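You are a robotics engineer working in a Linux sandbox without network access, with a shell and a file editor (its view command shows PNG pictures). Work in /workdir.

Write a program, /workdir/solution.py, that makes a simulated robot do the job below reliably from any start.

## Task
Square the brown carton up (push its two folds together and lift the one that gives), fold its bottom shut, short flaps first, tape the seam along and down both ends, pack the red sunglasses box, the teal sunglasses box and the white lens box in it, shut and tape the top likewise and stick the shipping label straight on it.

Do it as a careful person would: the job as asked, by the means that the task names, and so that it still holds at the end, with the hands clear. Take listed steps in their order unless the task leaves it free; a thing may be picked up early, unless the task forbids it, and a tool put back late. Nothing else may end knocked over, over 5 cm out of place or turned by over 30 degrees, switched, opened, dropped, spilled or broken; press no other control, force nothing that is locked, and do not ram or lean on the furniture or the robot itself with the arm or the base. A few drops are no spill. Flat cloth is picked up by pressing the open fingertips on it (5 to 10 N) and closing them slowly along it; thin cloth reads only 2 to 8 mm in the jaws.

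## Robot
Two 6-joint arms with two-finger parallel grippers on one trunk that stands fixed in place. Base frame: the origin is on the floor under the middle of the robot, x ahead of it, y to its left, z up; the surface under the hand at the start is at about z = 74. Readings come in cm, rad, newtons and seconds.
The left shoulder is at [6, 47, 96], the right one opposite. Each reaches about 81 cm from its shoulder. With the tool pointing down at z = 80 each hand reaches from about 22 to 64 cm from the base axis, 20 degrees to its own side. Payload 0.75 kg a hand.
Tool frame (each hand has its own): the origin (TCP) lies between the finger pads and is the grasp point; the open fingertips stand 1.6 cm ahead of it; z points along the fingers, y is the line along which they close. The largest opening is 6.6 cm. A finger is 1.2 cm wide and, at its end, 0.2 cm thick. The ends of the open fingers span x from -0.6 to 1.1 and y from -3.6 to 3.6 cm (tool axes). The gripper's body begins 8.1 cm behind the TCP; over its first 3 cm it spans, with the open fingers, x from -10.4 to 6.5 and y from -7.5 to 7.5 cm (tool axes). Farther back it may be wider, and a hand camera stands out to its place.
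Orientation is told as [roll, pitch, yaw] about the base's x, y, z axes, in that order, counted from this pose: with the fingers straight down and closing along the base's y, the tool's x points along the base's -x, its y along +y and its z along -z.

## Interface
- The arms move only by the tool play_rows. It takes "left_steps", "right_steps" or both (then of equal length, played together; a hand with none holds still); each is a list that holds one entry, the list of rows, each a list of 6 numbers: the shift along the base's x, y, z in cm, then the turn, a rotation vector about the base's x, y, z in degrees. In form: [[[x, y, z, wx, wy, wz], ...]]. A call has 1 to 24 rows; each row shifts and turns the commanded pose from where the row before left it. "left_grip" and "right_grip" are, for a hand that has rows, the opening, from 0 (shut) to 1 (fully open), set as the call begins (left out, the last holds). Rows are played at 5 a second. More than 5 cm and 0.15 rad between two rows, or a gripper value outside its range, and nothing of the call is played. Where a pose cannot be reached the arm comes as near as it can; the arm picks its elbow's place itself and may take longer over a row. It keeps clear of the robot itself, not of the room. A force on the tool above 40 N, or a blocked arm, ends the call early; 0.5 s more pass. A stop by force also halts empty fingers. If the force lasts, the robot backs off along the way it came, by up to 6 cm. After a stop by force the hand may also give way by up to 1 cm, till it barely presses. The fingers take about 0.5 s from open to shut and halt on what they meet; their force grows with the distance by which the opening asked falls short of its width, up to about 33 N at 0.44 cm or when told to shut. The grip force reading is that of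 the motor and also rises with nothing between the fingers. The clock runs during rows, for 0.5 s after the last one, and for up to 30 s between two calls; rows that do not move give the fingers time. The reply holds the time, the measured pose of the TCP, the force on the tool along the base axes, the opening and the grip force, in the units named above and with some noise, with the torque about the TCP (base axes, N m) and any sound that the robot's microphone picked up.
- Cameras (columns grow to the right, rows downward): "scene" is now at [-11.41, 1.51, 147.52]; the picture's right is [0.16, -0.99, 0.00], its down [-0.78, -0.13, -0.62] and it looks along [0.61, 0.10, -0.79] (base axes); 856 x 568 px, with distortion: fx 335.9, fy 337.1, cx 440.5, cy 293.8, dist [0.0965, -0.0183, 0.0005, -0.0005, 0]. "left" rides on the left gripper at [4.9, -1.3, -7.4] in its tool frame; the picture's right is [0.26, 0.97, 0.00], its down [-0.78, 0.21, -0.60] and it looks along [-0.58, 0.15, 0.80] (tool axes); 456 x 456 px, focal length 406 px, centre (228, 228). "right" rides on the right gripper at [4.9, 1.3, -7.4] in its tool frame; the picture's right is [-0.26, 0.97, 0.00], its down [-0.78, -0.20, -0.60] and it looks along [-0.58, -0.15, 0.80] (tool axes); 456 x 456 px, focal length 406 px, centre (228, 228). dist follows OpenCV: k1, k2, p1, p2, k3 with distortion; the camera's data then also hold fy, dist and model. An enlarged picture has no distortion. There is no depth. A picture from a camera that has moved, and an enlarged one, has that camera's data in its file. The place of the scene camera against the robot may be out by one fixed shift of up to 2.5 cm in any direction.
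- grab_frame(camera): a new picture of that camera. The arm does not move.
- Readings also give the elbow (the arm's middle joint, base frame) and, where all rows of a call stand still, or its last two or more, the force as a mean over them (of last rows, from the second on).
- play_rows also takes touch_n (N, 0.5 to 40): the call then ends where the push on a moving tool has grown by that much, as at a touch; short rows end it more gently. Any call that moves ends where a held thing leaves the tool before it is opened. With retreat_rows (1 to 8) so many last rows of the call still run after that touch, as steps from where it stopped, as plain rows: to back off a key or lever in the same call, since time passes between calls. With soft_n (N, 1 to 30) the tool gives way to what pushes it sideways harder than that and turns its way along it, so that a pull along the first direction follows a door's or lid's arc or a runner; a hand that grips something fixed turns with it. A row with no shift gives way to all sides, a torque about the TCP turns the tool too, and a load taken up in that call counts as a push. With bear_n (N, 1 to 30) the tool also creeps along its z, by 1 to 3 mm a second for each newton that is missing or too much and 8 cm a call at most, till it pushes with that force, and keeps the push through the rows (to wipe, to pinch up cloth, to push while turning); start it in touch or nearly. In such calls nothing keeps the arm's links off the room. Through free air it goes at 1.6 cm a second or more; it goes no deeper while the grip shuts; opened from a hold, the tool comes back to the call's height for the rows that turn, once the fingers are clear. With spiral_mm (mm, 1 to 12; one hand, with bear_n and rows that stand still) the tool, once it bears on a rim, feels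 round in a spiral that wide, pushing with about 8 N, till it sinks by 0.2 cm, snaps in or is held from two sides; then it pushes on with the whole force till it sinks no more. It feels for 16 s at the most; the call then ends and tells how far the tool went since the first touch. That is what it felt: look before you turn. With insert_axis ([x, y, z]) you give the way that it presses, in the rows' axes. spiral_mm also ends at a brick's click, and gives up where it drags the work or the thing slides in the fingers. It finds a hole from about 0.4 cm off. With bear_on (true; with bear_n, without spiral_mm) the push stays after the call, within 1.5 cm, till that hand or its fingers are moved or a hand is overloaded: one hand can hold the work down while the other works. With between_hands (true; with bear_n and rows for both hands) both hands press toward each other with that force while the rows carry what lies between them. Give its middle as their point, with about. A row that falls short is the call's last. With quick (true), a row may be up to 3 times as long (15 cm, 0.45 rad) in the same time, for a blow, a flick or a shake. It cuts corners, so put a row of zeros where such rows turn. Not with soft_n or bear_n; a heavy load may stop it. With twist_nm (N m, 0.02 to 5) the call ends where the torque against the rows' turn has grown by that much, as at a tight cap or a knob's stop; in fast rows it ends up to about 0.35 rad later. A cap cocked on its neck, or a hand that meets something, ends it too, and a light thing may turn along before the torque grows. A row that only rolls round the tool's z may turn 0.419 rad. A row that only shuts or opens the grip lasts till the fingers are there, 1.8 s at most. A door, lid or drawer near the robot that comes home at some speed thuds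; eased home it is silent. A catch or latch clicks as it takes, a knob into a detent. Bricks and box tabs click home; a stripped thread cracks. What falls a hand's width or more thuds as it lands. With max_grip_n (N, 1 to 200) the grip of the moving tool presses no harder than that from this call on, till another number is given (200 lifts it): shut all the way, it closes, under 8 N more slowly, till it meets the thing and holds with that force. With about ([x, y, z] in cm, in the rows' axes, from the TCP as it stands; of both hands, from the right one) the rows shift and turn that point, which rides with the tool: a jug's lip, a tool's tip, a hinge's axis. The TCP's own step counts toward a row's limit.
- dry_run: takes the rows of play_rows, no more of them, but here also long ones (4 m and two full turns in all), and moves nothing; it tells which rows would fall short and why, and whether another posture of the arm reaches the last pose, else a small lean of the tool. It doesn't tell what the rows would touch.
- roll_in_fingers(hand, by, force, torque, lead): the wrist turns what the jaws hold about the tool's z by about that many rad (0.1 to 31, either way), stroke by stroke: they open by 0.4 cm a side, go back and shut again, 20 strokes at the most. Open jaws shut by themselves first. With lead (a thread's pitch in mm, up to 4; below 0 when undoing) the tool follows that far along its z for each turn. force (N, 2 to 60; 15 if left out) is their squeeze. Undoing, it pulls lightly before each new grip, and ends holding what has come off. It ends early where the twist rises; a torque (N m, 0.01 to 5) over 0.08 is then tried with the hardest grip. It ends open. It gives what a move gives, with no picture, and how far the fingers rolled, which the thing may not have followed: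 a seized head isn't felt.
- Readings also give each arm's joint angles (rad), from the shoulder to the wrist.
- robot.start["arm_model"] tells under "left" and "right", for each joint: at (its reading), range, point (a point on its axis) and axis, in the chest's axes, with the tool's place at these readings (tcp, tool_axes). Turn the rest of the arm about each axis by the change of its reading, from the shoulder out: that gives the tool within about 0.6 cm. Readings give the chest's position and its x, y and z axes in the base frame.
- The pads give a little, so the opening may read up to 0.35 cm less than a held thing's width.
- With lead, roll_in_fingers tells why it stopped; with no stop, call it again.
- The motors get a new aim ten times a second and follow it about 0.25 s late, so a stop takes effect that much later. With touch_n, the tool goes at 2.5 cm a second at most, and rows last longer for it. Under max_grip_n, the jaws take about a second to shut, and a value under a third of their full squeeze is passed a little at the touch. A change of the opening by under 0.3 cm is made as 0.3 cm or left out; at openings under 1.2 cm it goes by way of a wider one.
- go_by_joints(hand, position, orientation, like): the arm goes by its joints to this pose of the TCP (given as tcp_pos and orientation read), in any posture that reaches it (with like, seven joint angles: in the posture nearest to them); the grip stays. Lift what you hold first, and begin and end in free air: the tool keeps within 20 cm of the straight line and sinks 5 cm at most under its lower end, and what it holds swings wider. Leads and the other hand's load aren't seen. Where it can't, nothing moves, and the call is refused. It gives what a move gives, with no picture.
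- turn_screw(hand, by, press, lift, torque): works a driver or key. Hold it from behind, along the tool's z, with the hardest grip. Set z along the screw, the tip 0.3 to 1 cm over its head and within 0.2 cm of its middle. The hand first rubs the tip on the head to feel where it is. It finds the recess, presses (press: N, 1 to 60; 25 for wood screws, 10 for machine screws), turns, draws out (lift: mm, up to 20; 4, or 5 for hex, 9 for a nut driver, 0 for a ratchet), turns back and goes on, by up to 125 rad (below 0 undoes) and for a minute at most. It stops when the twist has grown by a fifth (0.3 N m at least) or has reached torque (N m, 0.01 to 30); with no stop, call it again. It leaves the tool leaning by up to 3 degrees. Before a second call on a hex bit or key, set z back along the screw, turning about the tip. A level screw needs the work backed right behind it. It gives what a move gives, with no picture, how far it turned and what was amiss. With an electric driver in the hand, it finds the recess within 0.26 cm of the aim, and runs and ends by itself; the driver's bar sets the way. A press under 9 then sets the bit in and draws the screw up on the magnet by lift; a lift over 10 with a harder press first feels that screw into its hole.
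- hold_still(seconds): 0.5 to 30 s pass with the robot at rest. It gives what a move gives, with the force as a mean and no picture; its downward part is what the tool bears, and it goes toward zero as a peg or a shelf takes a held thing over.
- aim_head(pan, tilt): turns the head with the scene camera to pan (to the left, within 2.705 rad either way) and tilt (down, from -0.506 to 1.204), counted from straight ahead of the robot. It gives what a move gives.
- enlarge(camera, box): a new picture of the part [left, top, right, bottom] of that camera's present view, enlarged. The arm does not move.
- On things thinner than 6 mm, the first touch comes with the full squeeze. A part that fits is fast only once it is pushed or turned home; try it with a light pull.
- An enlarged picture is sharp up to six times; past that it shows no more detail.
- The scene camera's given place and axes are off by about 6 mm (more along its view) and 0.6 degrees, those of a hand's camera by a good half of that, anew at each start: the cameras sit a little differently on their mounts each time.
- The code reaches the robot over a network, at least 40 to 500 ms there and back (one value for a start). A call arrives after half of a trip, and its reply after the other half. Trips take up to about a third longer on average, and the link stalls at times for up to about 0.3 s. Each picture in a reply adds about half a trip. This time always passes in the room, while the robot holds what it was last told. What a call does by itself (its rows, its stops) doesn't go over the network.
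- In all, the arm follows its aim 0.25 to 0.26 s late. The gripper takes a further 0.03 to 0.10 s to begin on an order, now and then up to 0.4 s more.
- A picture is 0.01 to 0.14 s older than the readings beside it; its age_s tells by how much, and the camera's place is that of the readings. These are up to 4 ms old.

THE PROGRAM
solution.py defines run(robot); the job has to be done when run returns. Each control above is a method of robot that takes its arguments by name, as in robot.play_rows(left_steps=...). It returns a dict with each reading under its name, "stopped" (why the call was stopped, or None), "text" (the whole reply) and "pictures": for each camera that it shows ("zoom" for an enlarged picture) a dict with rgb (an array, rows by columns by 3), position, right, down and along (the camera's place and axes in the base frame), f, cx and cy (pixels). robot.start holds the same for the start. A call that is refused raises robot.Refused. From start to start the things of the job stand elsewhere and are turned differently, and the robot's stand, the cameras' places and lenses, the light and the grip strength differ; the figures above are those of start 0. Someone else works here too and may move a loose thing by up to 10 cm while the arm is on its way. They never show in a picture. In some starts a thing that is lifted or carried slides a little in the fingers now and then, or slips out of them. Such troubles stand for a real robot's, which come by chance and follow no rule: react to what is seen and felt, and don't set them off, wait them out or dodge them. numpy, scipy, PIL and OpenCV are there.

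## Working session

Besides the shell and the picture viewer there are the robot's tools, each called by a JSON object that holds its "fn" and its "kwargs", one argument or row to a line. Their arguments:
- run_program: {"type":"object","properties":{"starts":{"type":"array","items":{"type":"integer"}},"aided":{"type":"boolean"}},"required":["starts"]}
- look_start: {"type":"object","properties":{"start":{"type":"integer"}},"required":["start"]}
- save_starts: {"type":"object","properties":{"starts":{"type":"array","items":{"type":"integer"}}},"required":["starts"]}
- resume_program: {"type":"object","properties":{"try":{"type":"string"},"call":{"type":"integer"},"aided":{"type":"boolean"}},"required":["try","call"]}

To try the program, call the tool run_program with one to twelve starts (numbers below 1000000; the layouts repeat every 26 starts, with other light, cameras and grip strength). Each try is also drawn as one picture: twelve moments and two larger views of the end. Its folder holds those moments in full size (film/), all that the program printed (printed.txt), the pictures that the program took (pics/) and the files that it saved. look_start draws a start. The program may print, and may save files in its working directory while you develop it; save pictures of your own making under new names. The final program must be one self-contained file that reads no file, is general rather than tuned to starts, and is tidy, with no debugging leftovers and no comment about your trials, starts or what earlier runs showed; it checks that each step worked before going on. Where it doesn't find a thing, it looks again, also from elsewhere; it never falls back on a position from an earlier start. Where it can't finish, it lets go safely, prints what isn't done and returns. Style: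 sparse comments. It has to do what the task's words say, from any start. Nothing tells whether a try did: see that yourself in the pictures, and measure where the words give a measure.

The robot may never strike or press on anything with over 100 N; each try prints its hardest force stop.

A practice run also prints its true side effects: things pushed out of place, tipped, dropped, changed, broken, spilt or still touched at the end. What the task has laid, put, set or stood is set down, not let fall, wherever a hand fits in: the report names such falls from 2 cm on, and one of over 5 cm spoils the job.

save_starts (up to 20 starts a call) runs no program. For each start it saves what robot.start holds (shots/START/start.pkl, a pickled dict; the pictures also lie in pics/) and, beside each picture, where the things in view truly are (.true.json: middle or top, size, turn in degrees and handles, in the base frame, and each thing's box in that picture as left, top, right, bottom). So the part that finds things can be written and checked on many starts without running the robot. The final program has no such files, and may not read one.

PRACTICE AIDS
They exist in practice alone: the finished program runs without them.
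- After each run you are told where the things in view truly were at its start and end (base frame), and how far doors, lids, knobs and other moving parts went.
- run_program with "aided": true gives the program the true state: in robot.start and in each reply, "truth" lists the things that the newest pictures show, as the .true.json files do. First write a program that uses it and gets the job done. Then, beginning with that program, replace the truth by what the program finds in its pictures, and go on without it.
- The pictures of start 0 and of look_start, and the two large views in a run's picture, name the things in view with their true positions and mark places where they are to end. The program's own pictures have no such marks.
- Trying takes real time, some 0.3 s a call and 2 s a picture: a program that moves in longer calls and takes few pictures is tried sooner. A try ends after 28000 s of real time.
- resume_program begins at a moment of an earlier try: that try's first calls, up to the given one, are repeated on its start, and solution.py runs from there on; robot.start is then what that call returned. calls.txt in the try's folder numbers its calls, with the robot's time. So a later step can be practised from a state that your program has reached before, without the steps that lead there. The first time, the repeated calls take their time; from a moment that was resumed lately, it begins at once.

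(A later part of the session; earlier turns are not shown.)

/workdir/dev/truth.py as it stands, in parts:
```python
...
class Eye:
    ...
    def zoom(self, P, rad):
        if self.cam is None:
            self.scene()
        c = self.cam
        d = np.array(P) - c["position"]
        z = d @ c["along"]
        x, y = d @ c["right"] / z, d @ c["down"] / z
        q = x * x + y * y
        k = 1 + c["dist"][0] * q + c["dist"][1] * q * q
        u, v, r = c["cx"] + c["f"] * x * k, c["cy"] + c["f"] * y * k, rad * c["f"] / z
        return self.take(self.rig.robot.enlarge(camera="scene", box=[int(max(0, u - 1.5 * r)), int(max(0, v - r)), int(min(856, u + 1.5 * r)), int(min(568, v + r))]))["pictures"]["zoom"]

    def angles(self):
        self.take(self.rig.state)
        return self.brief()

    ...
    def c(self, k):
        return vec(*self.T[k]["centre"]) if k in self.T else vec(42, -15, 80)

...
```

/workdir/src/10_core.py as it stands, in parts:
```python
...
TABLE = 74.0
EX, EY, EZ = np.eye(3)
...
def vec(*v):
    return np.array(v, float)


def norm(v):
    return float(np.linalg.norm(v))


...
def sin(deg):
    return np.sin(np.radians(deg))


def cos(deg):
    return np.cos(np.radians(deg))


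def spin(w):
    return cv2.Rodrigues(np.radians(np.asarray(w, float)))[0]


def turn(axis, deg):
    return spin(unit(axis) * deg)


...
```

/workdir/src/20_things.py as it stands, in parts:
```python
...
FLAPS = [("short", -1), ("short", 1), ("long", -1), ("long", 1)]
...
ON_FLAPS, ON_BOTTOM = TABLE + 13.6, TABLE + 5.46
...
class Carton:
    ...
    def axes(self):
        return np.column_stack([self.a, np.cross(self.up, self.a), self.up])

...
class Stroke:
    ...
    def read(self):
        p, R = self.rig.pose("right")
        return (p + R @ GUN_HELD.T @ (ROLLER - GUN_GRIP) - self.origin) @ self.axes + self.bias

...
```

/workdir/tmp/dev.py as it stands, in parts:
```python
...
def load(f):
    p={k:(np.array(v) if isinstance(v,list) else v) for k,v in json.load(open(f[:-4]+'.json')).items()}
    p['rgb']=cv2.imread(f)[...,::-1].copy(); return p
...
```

View /workdir/shots/5/pics/000_scene.png

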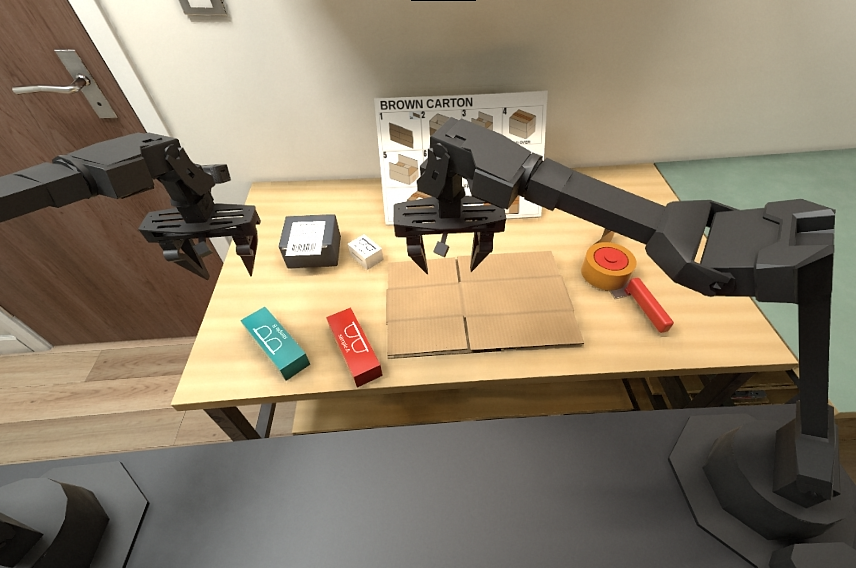

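```bash
cd /workdir && ls runs | tr '\n' ' ' && cat > tmp/col.py <<'E'
import cv2, numpy as np, glob, sys
fs=[f'shots/{k}/pics/000_scene.png' for k in (0,3,7,11)]+[sorted(glob.glob(f'runs/{r}*/pics/*zoom.png'))[i] for r,i in (('044',2),('044',-1),('068',3),('068',-1),('066',1),('042',-1))]
out=[]
for f in fs:
    im=cv2.imread(f)
    if 'scene' in f: im=im[130:430,230:680]
    im=cv2.resize(im,(390,260),interpolation=cv2.INTER_AREA)
    L=np.log(cv2.GaussianBlur(im.astype(np.float32),(0,0),1)+4); b,g,r=L[...,0],L[...,1],L[...,2]
    h=(r-g)/np.maximum(r-b,.05)
    h=np.clip((h-.15)/.4,0,1)*255
    out.append(np.vstack([im,cv2.applyColorMap(h.astype(np.uint8),cv2.COLORMAP_JET)]))
cv2.imwrite('tmp/m.png',np.vstack([np.hstack(out[:5]),np.hstack(out[5:])]))
E
python3 tmp/col.py
```

```text
002_start1 003_start3 004_start3 005_start3 006_start3 007_start3 008_start3 009_start3 010_start3 011_start3 012_start3 013_start5 014_start5 015_start5 016_start5 017_start0 017_start3 017_start5 018_start5 019_start5 020_start5 021_start5 022_start5 023_start5 024_start5 025_start5 026_start5 027_start5 028_start5 029_start5 030_start5 031_start5 032_start5 033_start5 034_start5 035_start5 036_start5 037_start1 038_start1 039_start1 040_start1 041_start1 042_start1 043_start1 044_start1 045_start1 046_start1 047_start1 048_start1 049_start1 050_start1 051_start1 052_start1 053_start1 054_start1 055_start1 056_start1 057_start1 058_start1 059_start1 060_start1 061_start1 062_start1 063_start1 063_start2 063_start3 063_start5 064_start1 065_start1 066_start1 067_start1 068_start1 069_start1 070_start1 071_start1 072_start1 073_start1 074_start1 075_start1 076_start5 
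```

View /workdir/tmp/m.png

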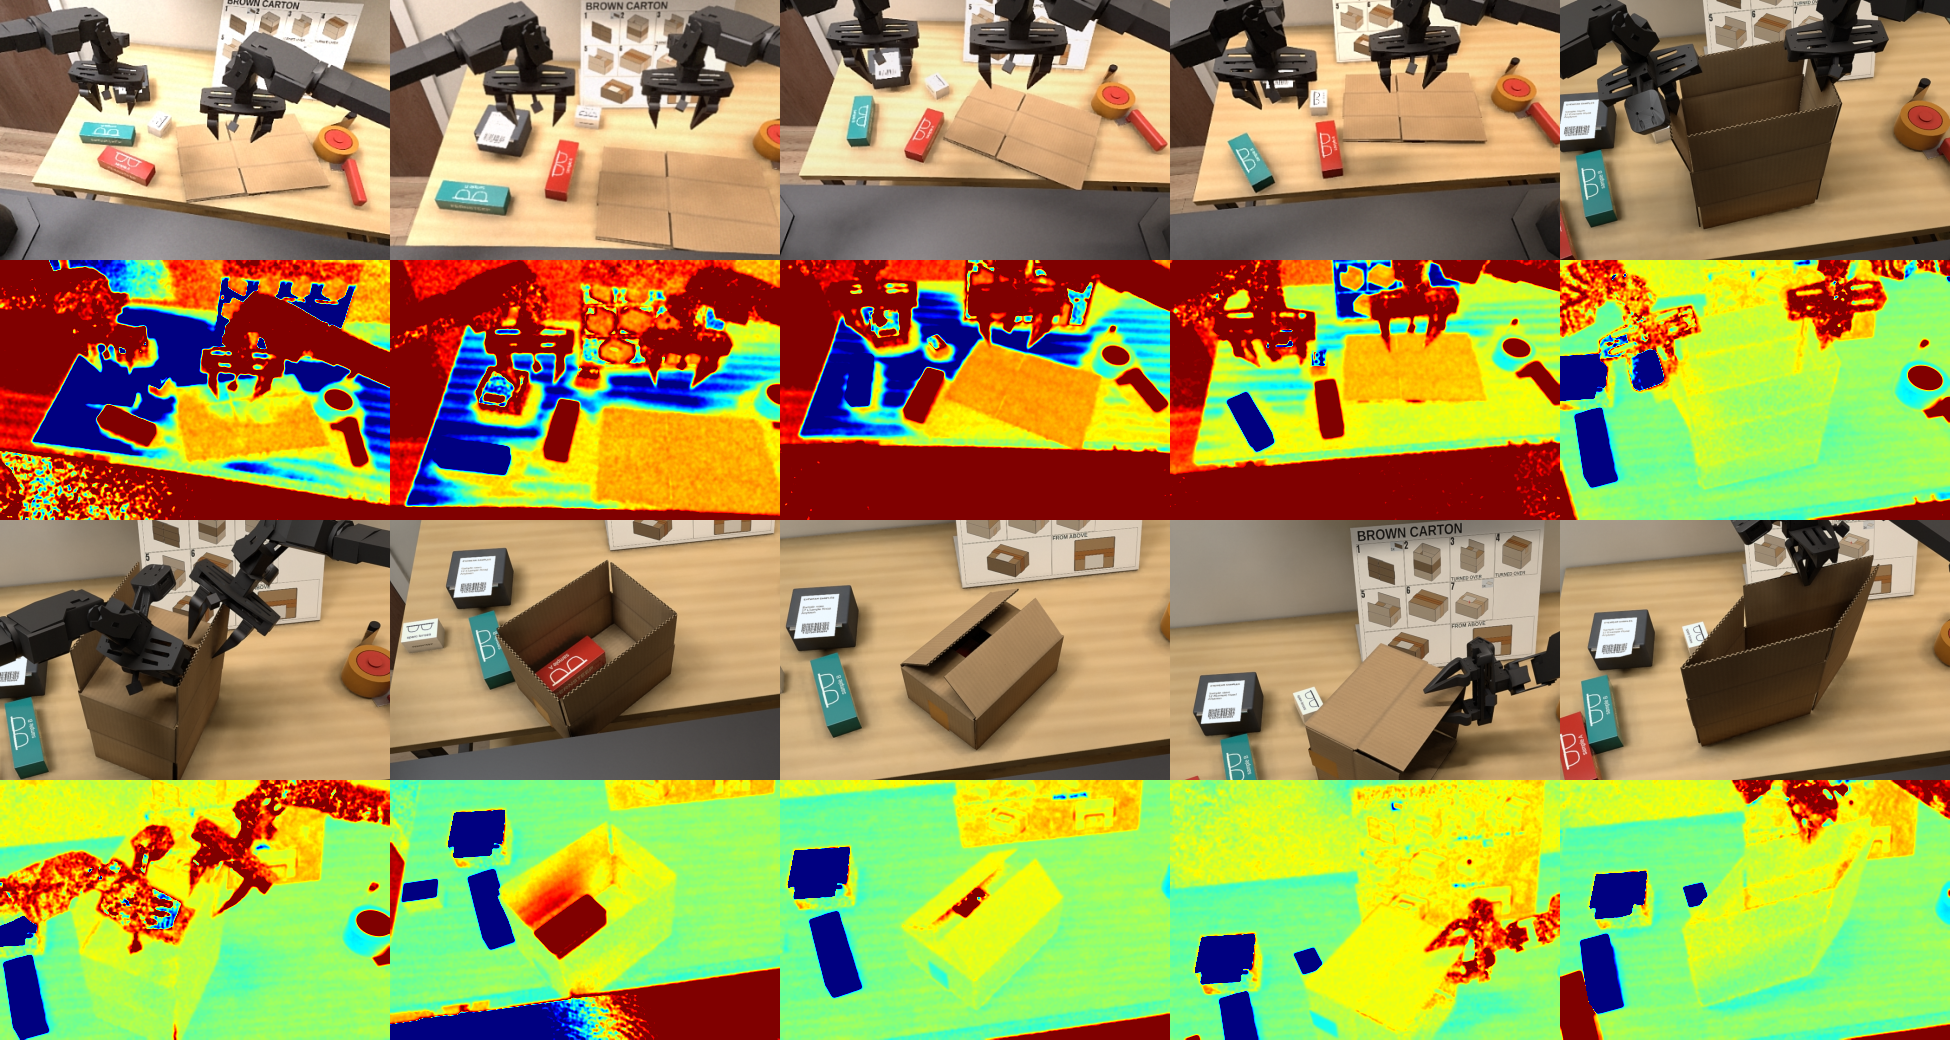

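```bash
cd /workdir && cat > tmp/col2.py <<'E'
import cv2, numpy as np, json
np.set_printoptions(suppress=True,precision=2,linewidth=220)
for k in range(13):
    im=cv2.imread(f'shots/{k}/pics/000_scene.png')[...,::-1].astype(float)
    T=json.load(open(f'shots/{k}/pics/000_scene.true.json')); T=T if isinstance(T,list) else T['things']
    if k==0: print(T[0])
    row=[]
    for n in ("red sunglasses box","teal sunglasses box","white lens box","shipping label","brown carton back wall"):
        t=[t for t in T if t['name']==n]
        if not t: row.append('-'*22); continue
        l,u,r,b=[v for v in t[0].values() if isinstance(v,list) and len(v)==4][0]; w,h=r-l,b-u
        px=im[int(u+.3*h):int(b-.4*h)+1,int(l+.3*w):int(r-.3*w)+1].reshape(-1,3)
        px=px[np.argsort(px.sum(1))]; c=px[int(len(px)*(.8 if n[0] in'ws' else .4))]
        row.append('%3d %3d %3d %5.2f %4.2f'%(*c,np.log(c[0]/c[1]),np.log(c[1]/c[2])))
    L=np.log(im[200:400,250:650]+1).reshape(-1,3); m=(L[:,1]-L[:,2]>.2)&(L[:,0]-L[:,1]<.27)&(L[:,0]>L[:,1]); c=np.exp(np.median(L[m],0))
    print(k,' | '.join(row),'| T %3d %3d %3d %5.2f %4.2f'%(*c,np.log(c[0]/c[1]),np.log(c[1]/c[2])))
E
python3 tmp/col2.py
```

```text
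{'name': 'brown carton', 'centre': [41.3, -1.8, 74.2], 'size': [24.0, 10.1, 0.4], 'yaw': -74.0, 'tilt': 0, 'foot_top_z': [74.0, 74.3]}
0 253 129 122  0.67 0.06 | 130 209 213 -0.47 -0.02 | 255 255 255  0.00 0.00 |  95  89  84  0.07 0.06 | 253 207 152  0.20 0.31 | T 252 205 152  0.21 0.30
1 216  61  44  1.26 0.33 |  76 155 153 -0.71 0.01 | 240 250 255 -0.04 -0.02 | 240 250 255 -0.04 -0.02 | 191 151 107  0.23 0.34 | T 195 158 114  0.21 0.33
2 214  77  62  1.02 0.22 |  86 164 162 -0.65 0.01 | 239 243 246 -0.02 -0.01 |  46  41  36  0.12 0.13 | 169 134  94  0.23 0.35 | T 197 159 115  0.21 0.32
3 224  89  72  0.92 0.21 | 115 186 185 -0.48 0.01 | 253 245 244  0.03 0.00 | 255 252 253  0.01 -0.00 | 204 157 112  0.26 0.34 | T 245 199 145  0.21 0.31
4 200  64  48  1.14 0.29 |  81 171 174 -0.75 -0.02 | 255 255 255  0.00 0.00 | 255 255 255  0.00 0.00 | 192 160 118  0.18 0.30 | T 211 181 131  0.16 0.32
5 225  72  54  1.14 0.29 |  85 169 164 -0.69 0.03 | 255 255 255  0.00 0.00 | 255 255 255  0.00 0.00 | 226 181 125  0.22 0.37 | T 240 197 139  0.20 0.34
6 245  75  58  1.18 0.26 |  91 184 187 -0.70 -0.02 | 255 246 242  0.04 0.02 | 254 245 244  0.04 0.00 | 212 165 118  0.25 0.34 | T 244 195 146  0.22 0.29
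7 232  81  66  1.05 0.20 |  91 185 185 -0.71 0.00 | 244 241 244  0.01 -0.01 | 246 241 243  0.02 -0.01 | 226 175 125  0.26 0.34 | T 240 193 141  0.22 0.31
8 247 100  91  0.90 0.09 |  97 184 190 -0.64 -0.03 | 251 255 255 -0.02 0.00 |  43  42  40  0.02 0.05 | 191 164 123  0.15 0.29 | T 209 184 135  0.13 0.31
9 252  81  67  1.13 0.19 |  98 181 180 -0.61 0.01 | 255 254 249  0.00 0.02 | 255 255 250  0.00 0.02 | 212 159 111  0.29 0.36 | T 252 203 149  0.21 0.31
10 235  77  60  1.12 0.25 |  76 174 169 -0.83 0.03 | 253 255 255 -0.01 0.00 | 253 255 255 -0.01 0.00 | 219 177 123  0.21 0.36 | T 225 187 133  0.18 0.34
11 229  64  47  1.27 0.31 |  79 163 161 -0.72 0.01 | 255 255 255  0.00 0.00 |  64  56  52  0.13 0.07 | 217 165 112  0.27 0.39 | T 236 186 129  0.24 0.36
12 229  98  84  0.85 0.15 | 108 187 185 -0.55 0.01 | 250 239 240  0.04 -0.00 | 251 243 244  0.03 -0.00 | 223 168 117  0.28 0.36 | T 247 202 149  0.20 0.31
```

```bash
cd /workdir && cat > src/30_sight.py <<'E'


# ---------------------------------------------------------------- finding shapes in pictures

def ramp(x, low, high):
    return np.clip((x - low) / (high - low), 0, 1)


def blur(image, pixels):
    return cv2.GaussianBlur(image, (0, 0), pixels)


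class View:
    """A picture with its camera, whose place is corrected by a shift and a small turn."""

    def __init__(self, picture, correction=np.zeros(6), scale=1.0):
        self.rgb = cv2.resize(picture["rgb"], None, fx=scale, fy=scale, interpolation=cv2.INTER_AREA).astype(np.float32)
        self.origin = vec(*picture["position"]) + correction[:3]
        self.axes = spin(correction[3:]) @ np.column_stack([picture[k] for k in ("right", "down", "along")])
        self.f = scale * vec(picture["f"], picture.get("fy", picture["f"]))
        self.centre = scale * (vec(picture["cx"], picture["cy"]) + 0.5) - 0.5
        self.bulge = picture.get("dist", (0, 0))[:2]
        self.size = vec(*self.rgb.shape[1::-1])

    def stretch(self, xy):
        q = np.minimum((xy ** 2).sum(-1, keepdims=True), 3)
        return 1 + q * (self.bulge[0] + q * self.bulge[1])

    def project(self, points):
        d = (points - self.origin) @ self.axes
        xy = d[..., :2] / np.maximum(d[..., 2:], 1)
        return (xy * self.stretch(xy) if self.bulge[0] else xy) * self.f + self.centre

    def on_plane(self, pixels, z):
        xy = bent = (np.asarray(pixels, float) - self.centre) / self.f
        for _ in range(6):
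            xy = bent / self.stretch(xy)
        way = np.concatenate([xy, np.ones_like(xy[..., :1])], -1) @ self.axes.T
        return self.origin + way * (z - self.origin[2]) / np.minimum(way[..., 2:], -1e-3)

    def pixels_per_cm(self, p):
        return self.f[0] / max(1.0, (p - self.origin) @ self.axes[:, 2])

    def index(self, points):
        """Rows and columns of points, and whether they are in the picture."""
        uv = np.rint(self.project(points))
        near = np.clip(uv, 0, self.size - 1).astype(np.int32)
        return near[..., 1], near[..., 0], (near == uv).all(-1)

    def at(self, image, points):
        rows, columns, inside = self.index(points)
        return image[rows, columns] * inside

    def cover(self, balls):
        mask = np.zeros(self.rgb.shape[:2], np.uint8)
        for *p, r in balls:
            if (p - self.origin) @ self.axes[:, 2] > 8:
                cv2.circle(mask, tuple(int(c) for c in self.project(vec(*p))), int((r + 0.7) * self.pixels_per_cm(vec(*p))), 1, -1)
        return mask > 0

    def colour(self, name, pixels=0.7):
        """How much each pixel looks like the named colour, from 0 to 1."""
        r, g, b = np.log(blur(self.rgb, pixels) + 4).transpose(2, 0, 1)
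        x, y = r - g, g - b
        wooden = ramp(x, 0.0, 0.08) * ramp(x, 0.5, 0.4) * ramp(y, 0.12, 0.2) * ramp(y, 0.75, 0.6)
        table = (wooden > 0.9) & (r < np.log(250))
        table = table if table.any() else r > 0
        light = g - np.percentile(g[table], 70)
        if name == "brown":
            hue = blur(x / np.maximum(x + y, 0.1), 2 * pixels)
            hue = hue - np.percentile(hue[table], 35)
            return wooden * np.maximum(ramp(hue, 0.005, 0.04), ramp(light, -0.3, -0.9))
        return {"red": ramp(x - np.maximum(y, 0), 0.25, 0.45), "teal": ramp(x, -0.1, -0.3) * ramp(y, -0.3, -0.2),
                "white": ramp(x + y, 0.3, 0.18) * ramp(x, -0.25, -0.12) * ramp(light, -0.35, -0.1),
                "orange": ramp(y, 0.62, 0.85) * ramp(x - y, 0.1, -0.1), "wood": wooden,
                "black": ramp(light, -0.6, -1.0) * ramp(np.abs(x) + np.abs(y), 0.65, 0.45)}[name]

    def edges(self, length):
        """For twelve directions, how sharp an edge of this length runs through each pixel."""
        log = np.log(self.rgb + 12)
        layers = blur(np.dstack([log.mean(2), 0.7 * (log[..., 0] - log[..., 2])]), 0.9)
        gx, gy = (cv2.Sobel(layers, cv2.CV_32F, k, 1 - k, scale=1 / 8) for k in (1, 0))
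        n = int(length / 2) + 1
        v, u = np.mgrid[-n:n + 1, -n:n + 1]
        steep = []
        for t in range(0, 180, 15):
            line = np.exp(-((u * cos(t) + v * sin(t)) / (0.7 * n)) ** 2 - ((v * cos(t) - u * sin(t)) / 0.7) ** 2)
            across = (gy * cos(t) - gx * sin(t)).astype(np.float32)
            steep.append(np.abs(cv2.filter2D(across, -1, line / line.sum())).max(2))
        most = np.max(steep, 0) + 1e-6
        return [ramp(g - blur(g, 4), 0.002, 0.016) * ramp(g / most, 0.55, 0.85) for g in steep]


def headings(deg):
    return np.stack([cos(deg), sin(deg), 0 * deg], -1)


def carton_panels(q, height, taped):
    """The carton as rectangles (middle and two half sides) for rows q of x, y, yaw, corner and four flap angles.

    It lies on a long wall if height is None. Each of a rectangle's four edges gets a weight; shared ones count once."""
    a, corner, K = headings(q[:, 2]), q[:, 3:4], Carton
    up = headings(q[:, 2] - 90) if height is None else np.tile(EZ, (len(q), 1))
    b = cos(corner) * a + sin(corner) * np.cross(up, a)
    middle = np.c_[q[:, :2], np.full(len(q), height or TABLE + K.BOARD)] + (height is None) * K.WIDE * b
    panels, weights = [], []
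    for i, (kind, k) in enumerate(FLAPS):
        short = kind == "short"
        u = k * np.cross(up, b) if short else -k * np.cross(up, a)
        wall, half = middle + k * (K.LONG * a if short else K.WIDE * b) - 0.2 * u, (K.WIDE * b if short else K.LONG * a)
        high, t = K.WALL - short * K.BOARD, q[:, 4 + i:5 + i]
        d = sin(t) * u + cos(t) * up
        panels += [(wall, half, high * up), (wall + (high + 0.2 * sin(t)) * up + K.FLAP / 2 * d, half, K.FLAP / 2 * d)]
        weights += [(short, short, 0.7, 0.7 + 0.3 * taped), (0.7, 0.7, 0, 1.3)]
        if not taped:
            panels.append((wall - (high + K.FLAP / 2) * up, half, K.FLAP / 2 * up))
            weights.append((short, short, 1, 0))
    if taped:
        panels.append((middle - (K.WALL + 0.2) * up, K.LONG * a, K.WIDE * b))
        weights.append((0, 0, 0, 0))
    return np.transpose(panels, (2, 0, 1, 3)), np.array(weights, float)


def box_panels(q, size, floor):
    """A box or, with no height, a sheet, for rows q of x, y and yaw."""
    middle = np.c_[q[:, :2], np.full(len(q), floor + size[2] / 2)]
    x, y, z = headings(q[:, 2]) * size[0] / 2, headings(q[:, 2] + 90) * size[1] / 2, np.tile(EZ * size[2] / 2, (len(q), 1))
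    panels = [(middle + z, x, y)] + [(middle + k * out, along, z) for out, along in ((x, y), (y, x)) for k in (-1, 1) if size[2]]
    weights = [(1, 1, 1, 1)] + [(0.5, 0.5, 0.7, 0)] * (len(panels) - 1)
    return np.transpose(panels, (2, 0, 1, 3)), np.array(weights, float)


class Match:
    """Fits shapes made of rectangles to the edges and the colour in a view."""
    ALONG = np.linspace(-0.84, 0.84, 6)
    SPOTS = np.vstack([np.c_[np.full(6, k), t] for t in [ALONG] for k in (-1, 1)] + [np.c_[t, np.full(6, k)] for t in [ALONG] for k in (-1, 1)]
                      + [list(product((-0.7, 0, 0.7), repeat=2))])

    def __init__(self, view, near, colour, weight, hidden, before=()):
        self.view, self.cm, self.before = view, view.pixels_per_cm(near), np.reshape(before, (1, -1, 3, 3))
        self.open = ~hidden
        self.colour = weight * (2 * view.colour(colour) - 1)
        sharp = view.edges(1.4 * self.cm)
        self.levels = []
        for reach in (1.0, 0.45, 0.14):
            disc = cv2.getStructuringElement(cv2.MORPH_ELLIPSE, (2 * int(0.7 * reach * self.cm) + 1,) * 2)
            self.levels.append(np.array([blur(cv2.dilate(e, disc), 0.6 * reach * self.cm) for e in sharp]))

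    def score(self, shape, q, level):
        """For each row of q: the length of edge that is found, less what is missing, plus the area in the right colour; and the share found."""
        panels, weights = shape(q)
        view, n = self.view, len(q)
        points = panels[:, :, None, 0] + self.SPOTS @ panels[:, :, 1:]
        frames = np.concatenate([panels, np.repeat(self.before, n, 0)], 1) - [view.origin, 0 * EZ, 0 * EZ]
        duals = np.linalg.inv(frames + 1e-4 * np.eye(3)).transpose(0, 2, 3, 1).reshape(n, 3, -1)
        depth, u, v = np.split((points.reshape(n, -1, 3) - view.origin).astype(np.float32) @ duals.astype(np.float32), 3, axis=2)
        behind = ((depth > 1.009) & (np.maximum(np.abs(u), np.abs(v)) < depth)).any(2).reshape(points.shape[:3])
        rows, columns, inside = view.index(points)
        seen = inside & ~behind & self.open[rows, columns]
        sides = (view.project(panels[:, :, :1] + panels[:, :, 1:]) - view.project(panels[:, :, :1] - panels[:, :, 1:])) / self.cm
        area = np.abs(sides[..., 0, 0] * sides[..., 1, 1] - sides[..., 0, 1] * sides[..., 1, 0])
        sides = sides[:, :, [1, 1, 0, 0]]
        lengths = np.linalg.norm(sides, axis=3)
        lengths *= weights * (0.5 + 0.5 * ramp(area / (lengths.max(2) + 1e-6), 0, 0.9))[..., None]
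        bins = np.rint(np.arctan2(sides[..., 1], sides[..., 0]) * 12 / np.pi).astype(int) % 12
        share = np.repeat(lengths / 6, 6, 2) * seen[..., :24]
        found = (self.levels[level][np.repeat(bins, 6, 2), rows[..., :24], columns[..., :24]] * share).sum((1, 2))
        coloured = ((self.colour[rows[..., 24:], columns[..., 24:]] * seen[..., 24:]).mean(2) * area).sum(1)
        return found - 0.25 * share.sum((1, 2)) + coloured, found / (share.sum((1, 2)) + 1)

    def search(self, shape, guess, spread, samples=2500):
        """The best row near the guess, its score and the share of its edges that was found."""
        dice, guess, spread = np.random.default_rng(0), vec(*guess), vec(*spread)
        n, step = len(guess), vec(1, 1, 4, 5, 8, 8, 8, 8)[:len(guess)] * (spread > 0)

        def rate(q, level):
            doubt = np.log1p((((q - guess) / (spread + 1e-9)) ** 2)).sum(1)
            return np.concatenate([self.score(shape, q[i:i + 150], level)[0] for i in range(0, len(q), 150)]) - 1.5 * doubt

        def improve(q, level, size, count):
            trials = q[:, None] + size * step * dice.normal(size=(len(q), count, n)) * (dice.random((len(q), count, n)) < 0.5)
            trials[:, 0] = q
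            return trials[np.arange(len(q)), rate(trials.reshape(-1, n), level).reshape(len(q), -1).argmax(1)]

        def sweep(q, level):
            for i in np.flatnonzero(spread[4:]) + 4:
                trials = np.repeat(q[:, None], 27, 1)
                trials[:, 1:, i] = np.arange(-20, 106, 5)
                q = trials[np.arange(len(q)), rate(trials.reshape(-1, n), level).reshape(len(q), -1).argmax(1)]
            return q

        def best(q, level, count):
            kept = []
            for row in q[np.argsort(-rate(q, level))[:200]]:
                if len(kept) < count and all((np.abs(row - k) > 1.2 * step + 1e-6).any() for k in kept):
                    kept.append(row)
            return np.array(kept)

        q = guess + dice.uniform(-1, 1, (samples, n)) * spread * (np.arange(n) < 4) * np.linspace(0.3, 3, samples)[:, None] ** [1, 1, 0.6, 0.6, 0, 0, 0, 0][:n]
        q = best(q, 0, 8)
        for level, size, count in ((0, 1.2, 8), (0, 0.8, 5), (1, 0.5, 3), (1, 0.35, 2), (2, 0.2, 1), (2, 0.12, 1)):
            for _ in range(3):
                q = improve(q, level, size, 30)
            q = best(sweep(q, level) if size in (1.2, 0.5) else q, level, count)
        score, share = self.score(shape, q, 2)
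        return q[0], score[0], share[0]
E
cat > tmp/vz.py <<'E'
import sys, json, glob, time, pickle, os
exec("".join(open(f).read() for f in sorted(glob.glob('/workdir/src/[1-4]*.py'))))
np.set_printoptions(suppress=True,precision=2,linewidth=200)
def note(*a): print("  ",*a)
def load(f):
    p=json.load(open(f[:-4]+'.json')); p['rgb']=cv2.imread(f)[...,::-1].copy(); return p
def draw(view, shape, q, im=None, col=(0,255,0), s=1):
    im=view.rgb[...,::-1].astype(np.uint8).copy() if im is None else im
    for c,u,v in shape(q[None])[0][0]:
        cv2.polylines(im,[np.rint(16*s*view.project(np.array([c+u+v,c+u-v,c-u-v,c-u+v]))).astype(np.int32)],True,col,1,cv2.LINE_AA,4)
    return im
def tiles(ims, cols, w=428):
    ims=[cv2.resize(i,(w,w*2//3),interpolation=cv2.INTER_AREA) for i in ims]; ims+=[0*ims[0]]*(-len(ims)%cols)
    cv2.imwrite('/workdir/tmp/m.png',np.vstack([np.hstack(ims[i:i+cols]) for i in range(0,len(ims),cols)]))
E
grep -h "^   look" runs/0{44,48,49,50,68}*/printed.txt | cut -c1-200; for r in 044 048 050 068; do ls runs/$r*/pics/*.png | python3 -c "
import sys
f=[l.strip() for l in sys.stdin]
print([b.split('/')[-1][:3] for a,b in zip(f,f[1:]) if 'scene' in a and 'zoom' in b and int(b.split('/')[-1][:3])==int(a.split('/')[-1][:3])+1])"; done
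```

```text
   look {} [32.8, -11.7, 87.6] -85.0 90
   look {'leftwall': 91} [35.7, -18.4, 87.6] -39.0 90
   look {'leftB': 38, 'leftwall': 92, 'rightB': 45} [35.4, -18.4, 87.6] -39.0 90
   look {'leftB': 77, 'leftwall': 89, 'rightB': 80} [34.8, -17.8, 87.6] -40.0 90
   look {'backB': 39, 'backT': 2, 'leftB': 84, 'leftwall': 88, 'rightB': 89} [35.2, -18.1, 87.6] -38.0 90
   look {'backB': 30, 'frontB': 42, 'leftB': 88, 'leftwall': 89, 'rightB': 87} [34.1, -17.1, 87.6] -41.0 90
   look {'frontB': 53, 'rightB': 88} [34.6, -16.7, 87.6] -41.0 90
   look {'frontB': 53, 'rightB': 88} [34.8, -16.4, 87.6] -41.0 90
   look {} [40.3, 4.8, 79.2] -57.0 90
   look {} [40.3, 4.8, 79.2] -57.0 90
   look {} [40.3, 4.8, 79.2] -57.0 90
   look {} [48.3, -3.6, 79.2] -51.0 90
   look {} [48.2, -3.6, 79.2] -52.0 90
   look {} [48.1, -3.4, 79.2] -52.0 90
   look {} [48.3, -3.4, 79.2] -51.0 90
   look {} [48.6, -2.9, 79.2] -50.0 90
   look {} [48.8, -2.7, 79.2] -50.0 90
['103', '124', '141', '159']
['178', '198']
['234', '243']
['444', '456', '483', '502', '522', '540', '555', '586', '612', '631']
```

```bash
cd /workdir && cat > tmp/v1.py <<'E'
exec(open('/workdir/tmp/vz.py').read())
cases=[('044',103,ON_FLAPS,(38,-14,-75,80,0,0,0,0)),('044',124,ON_FLAPS,(41,-12,-40,90,0,0,0,0)),('044',141,ON_FLAPS,(41,-12,-40,90,35,35,0,0)),('044',159,ON_FLAPS,(41,-12,-40,90,76,76,0,0)),
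('048',198,ON_FLAPS,(41,-12,-40,90,85,85,0,39)),('050',234,ON_FLAPS,(41,-12,-40,90,85,85,53,53)),
('068',444,ON_BOTTOM,(33,0,-60,90,0,0,0,0)),('068',522,ON_BOTTOM,(41,-12,-40,90,0,0,0,0)),('068',540,ON_BOTTOM,(41,-12,-40,90,35,35,0,0)),('068',555,ON_BOTTOM,(41,-12,-40,90,76,76,0,0)),('068',586,ON_BOTTOM,(41,-12,-40,90,85,85,0,0)),('068',631,ON_BOTTOM,(41,-12,-40,90,85,85,53,53))]
ims=[]
for r,n,z,g in cases:
    f=glob.glob(f'runs/{r}*/pics/{n:03d}_zoom.png')[0]; t=time.time()
    v=View(load(f),scale=.5); m=Match(v,vec(*g[:2],z),"brown",0.08,np.zeros(v.rgb.shape[:2],bool)); t1=time.time()
    sh=lambda q:carton_panels(q,z,z==ON_BOTTOM)
    q,s,share=m.search(sh,g,(4,4,12,8*(z==ON_FLAPS),12,12,12,12)); print(r,n,q.round(1),round(s),round(share,2),round(t1-t,1),round(time.time()-t1,1))
    ims.append(draw(v,sh,q))
tiles(ims,4)
E
python3 tmp/v1.py
```

```text
044 103 [ 39.  -12.9 -85.4  84.6   7.4  -2.9   0.4   1. ] 213 0.84 0.2 0.6
044 124 [ 38.7 -13.  -39.7  91.2   1.3   0.1   1.1  35.7] 112 0.58 0.2 0.5
044 141 [ 38.5 -12.7 -39.6  91.5  61.2  46.6   0.6  -6.9] 131 0.69 0.2 0.6
044 159 [ 38.2 -12.9 -42.1  90.7  28.1  86.5   2.1  10. ] 114 0.59 0.2 0.6
048 198 [ 38.3 -12.8 -38.7  88.4  80.8  88.8   1.7  39. ] 133 0.67 0.2 0.5
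050 234 [ 37.7 -11.9 -41.7  89.3  91.5  90.3  42.   92.3] 114 0.57 0.2 0.6
068 444 [ 31.5  -2.7 -58.6  90.    2.1   1.2   3.2  26.2] 115 0.64 0.2 0.5
068 522 [ 39.2 -10.5 -51.1  90.    3.5  -0.7   1.9  -1.7] 163 0.76 0.2 0.4
068 540 [ 39.2 -10.5 -50.8  90.   45.2  39.2   0.9  -0. ] 156 0.75 0.2 0.4
068 555 [ 38.9 -10.4 -52.   90.   78.2  75.5   2.4  -1.4] 173 0.78 0.2 0.4
068 586 [ 39.3 -10.5 -51.7  90.   84.6  87.6   3.3  39.7] 135 0.74 0.2 0.4
068 631 [ 39.8  -9.7 -50.6  90.   86.8  85.6  59.1  55.6] 159 0.83 0.2 0.3
```

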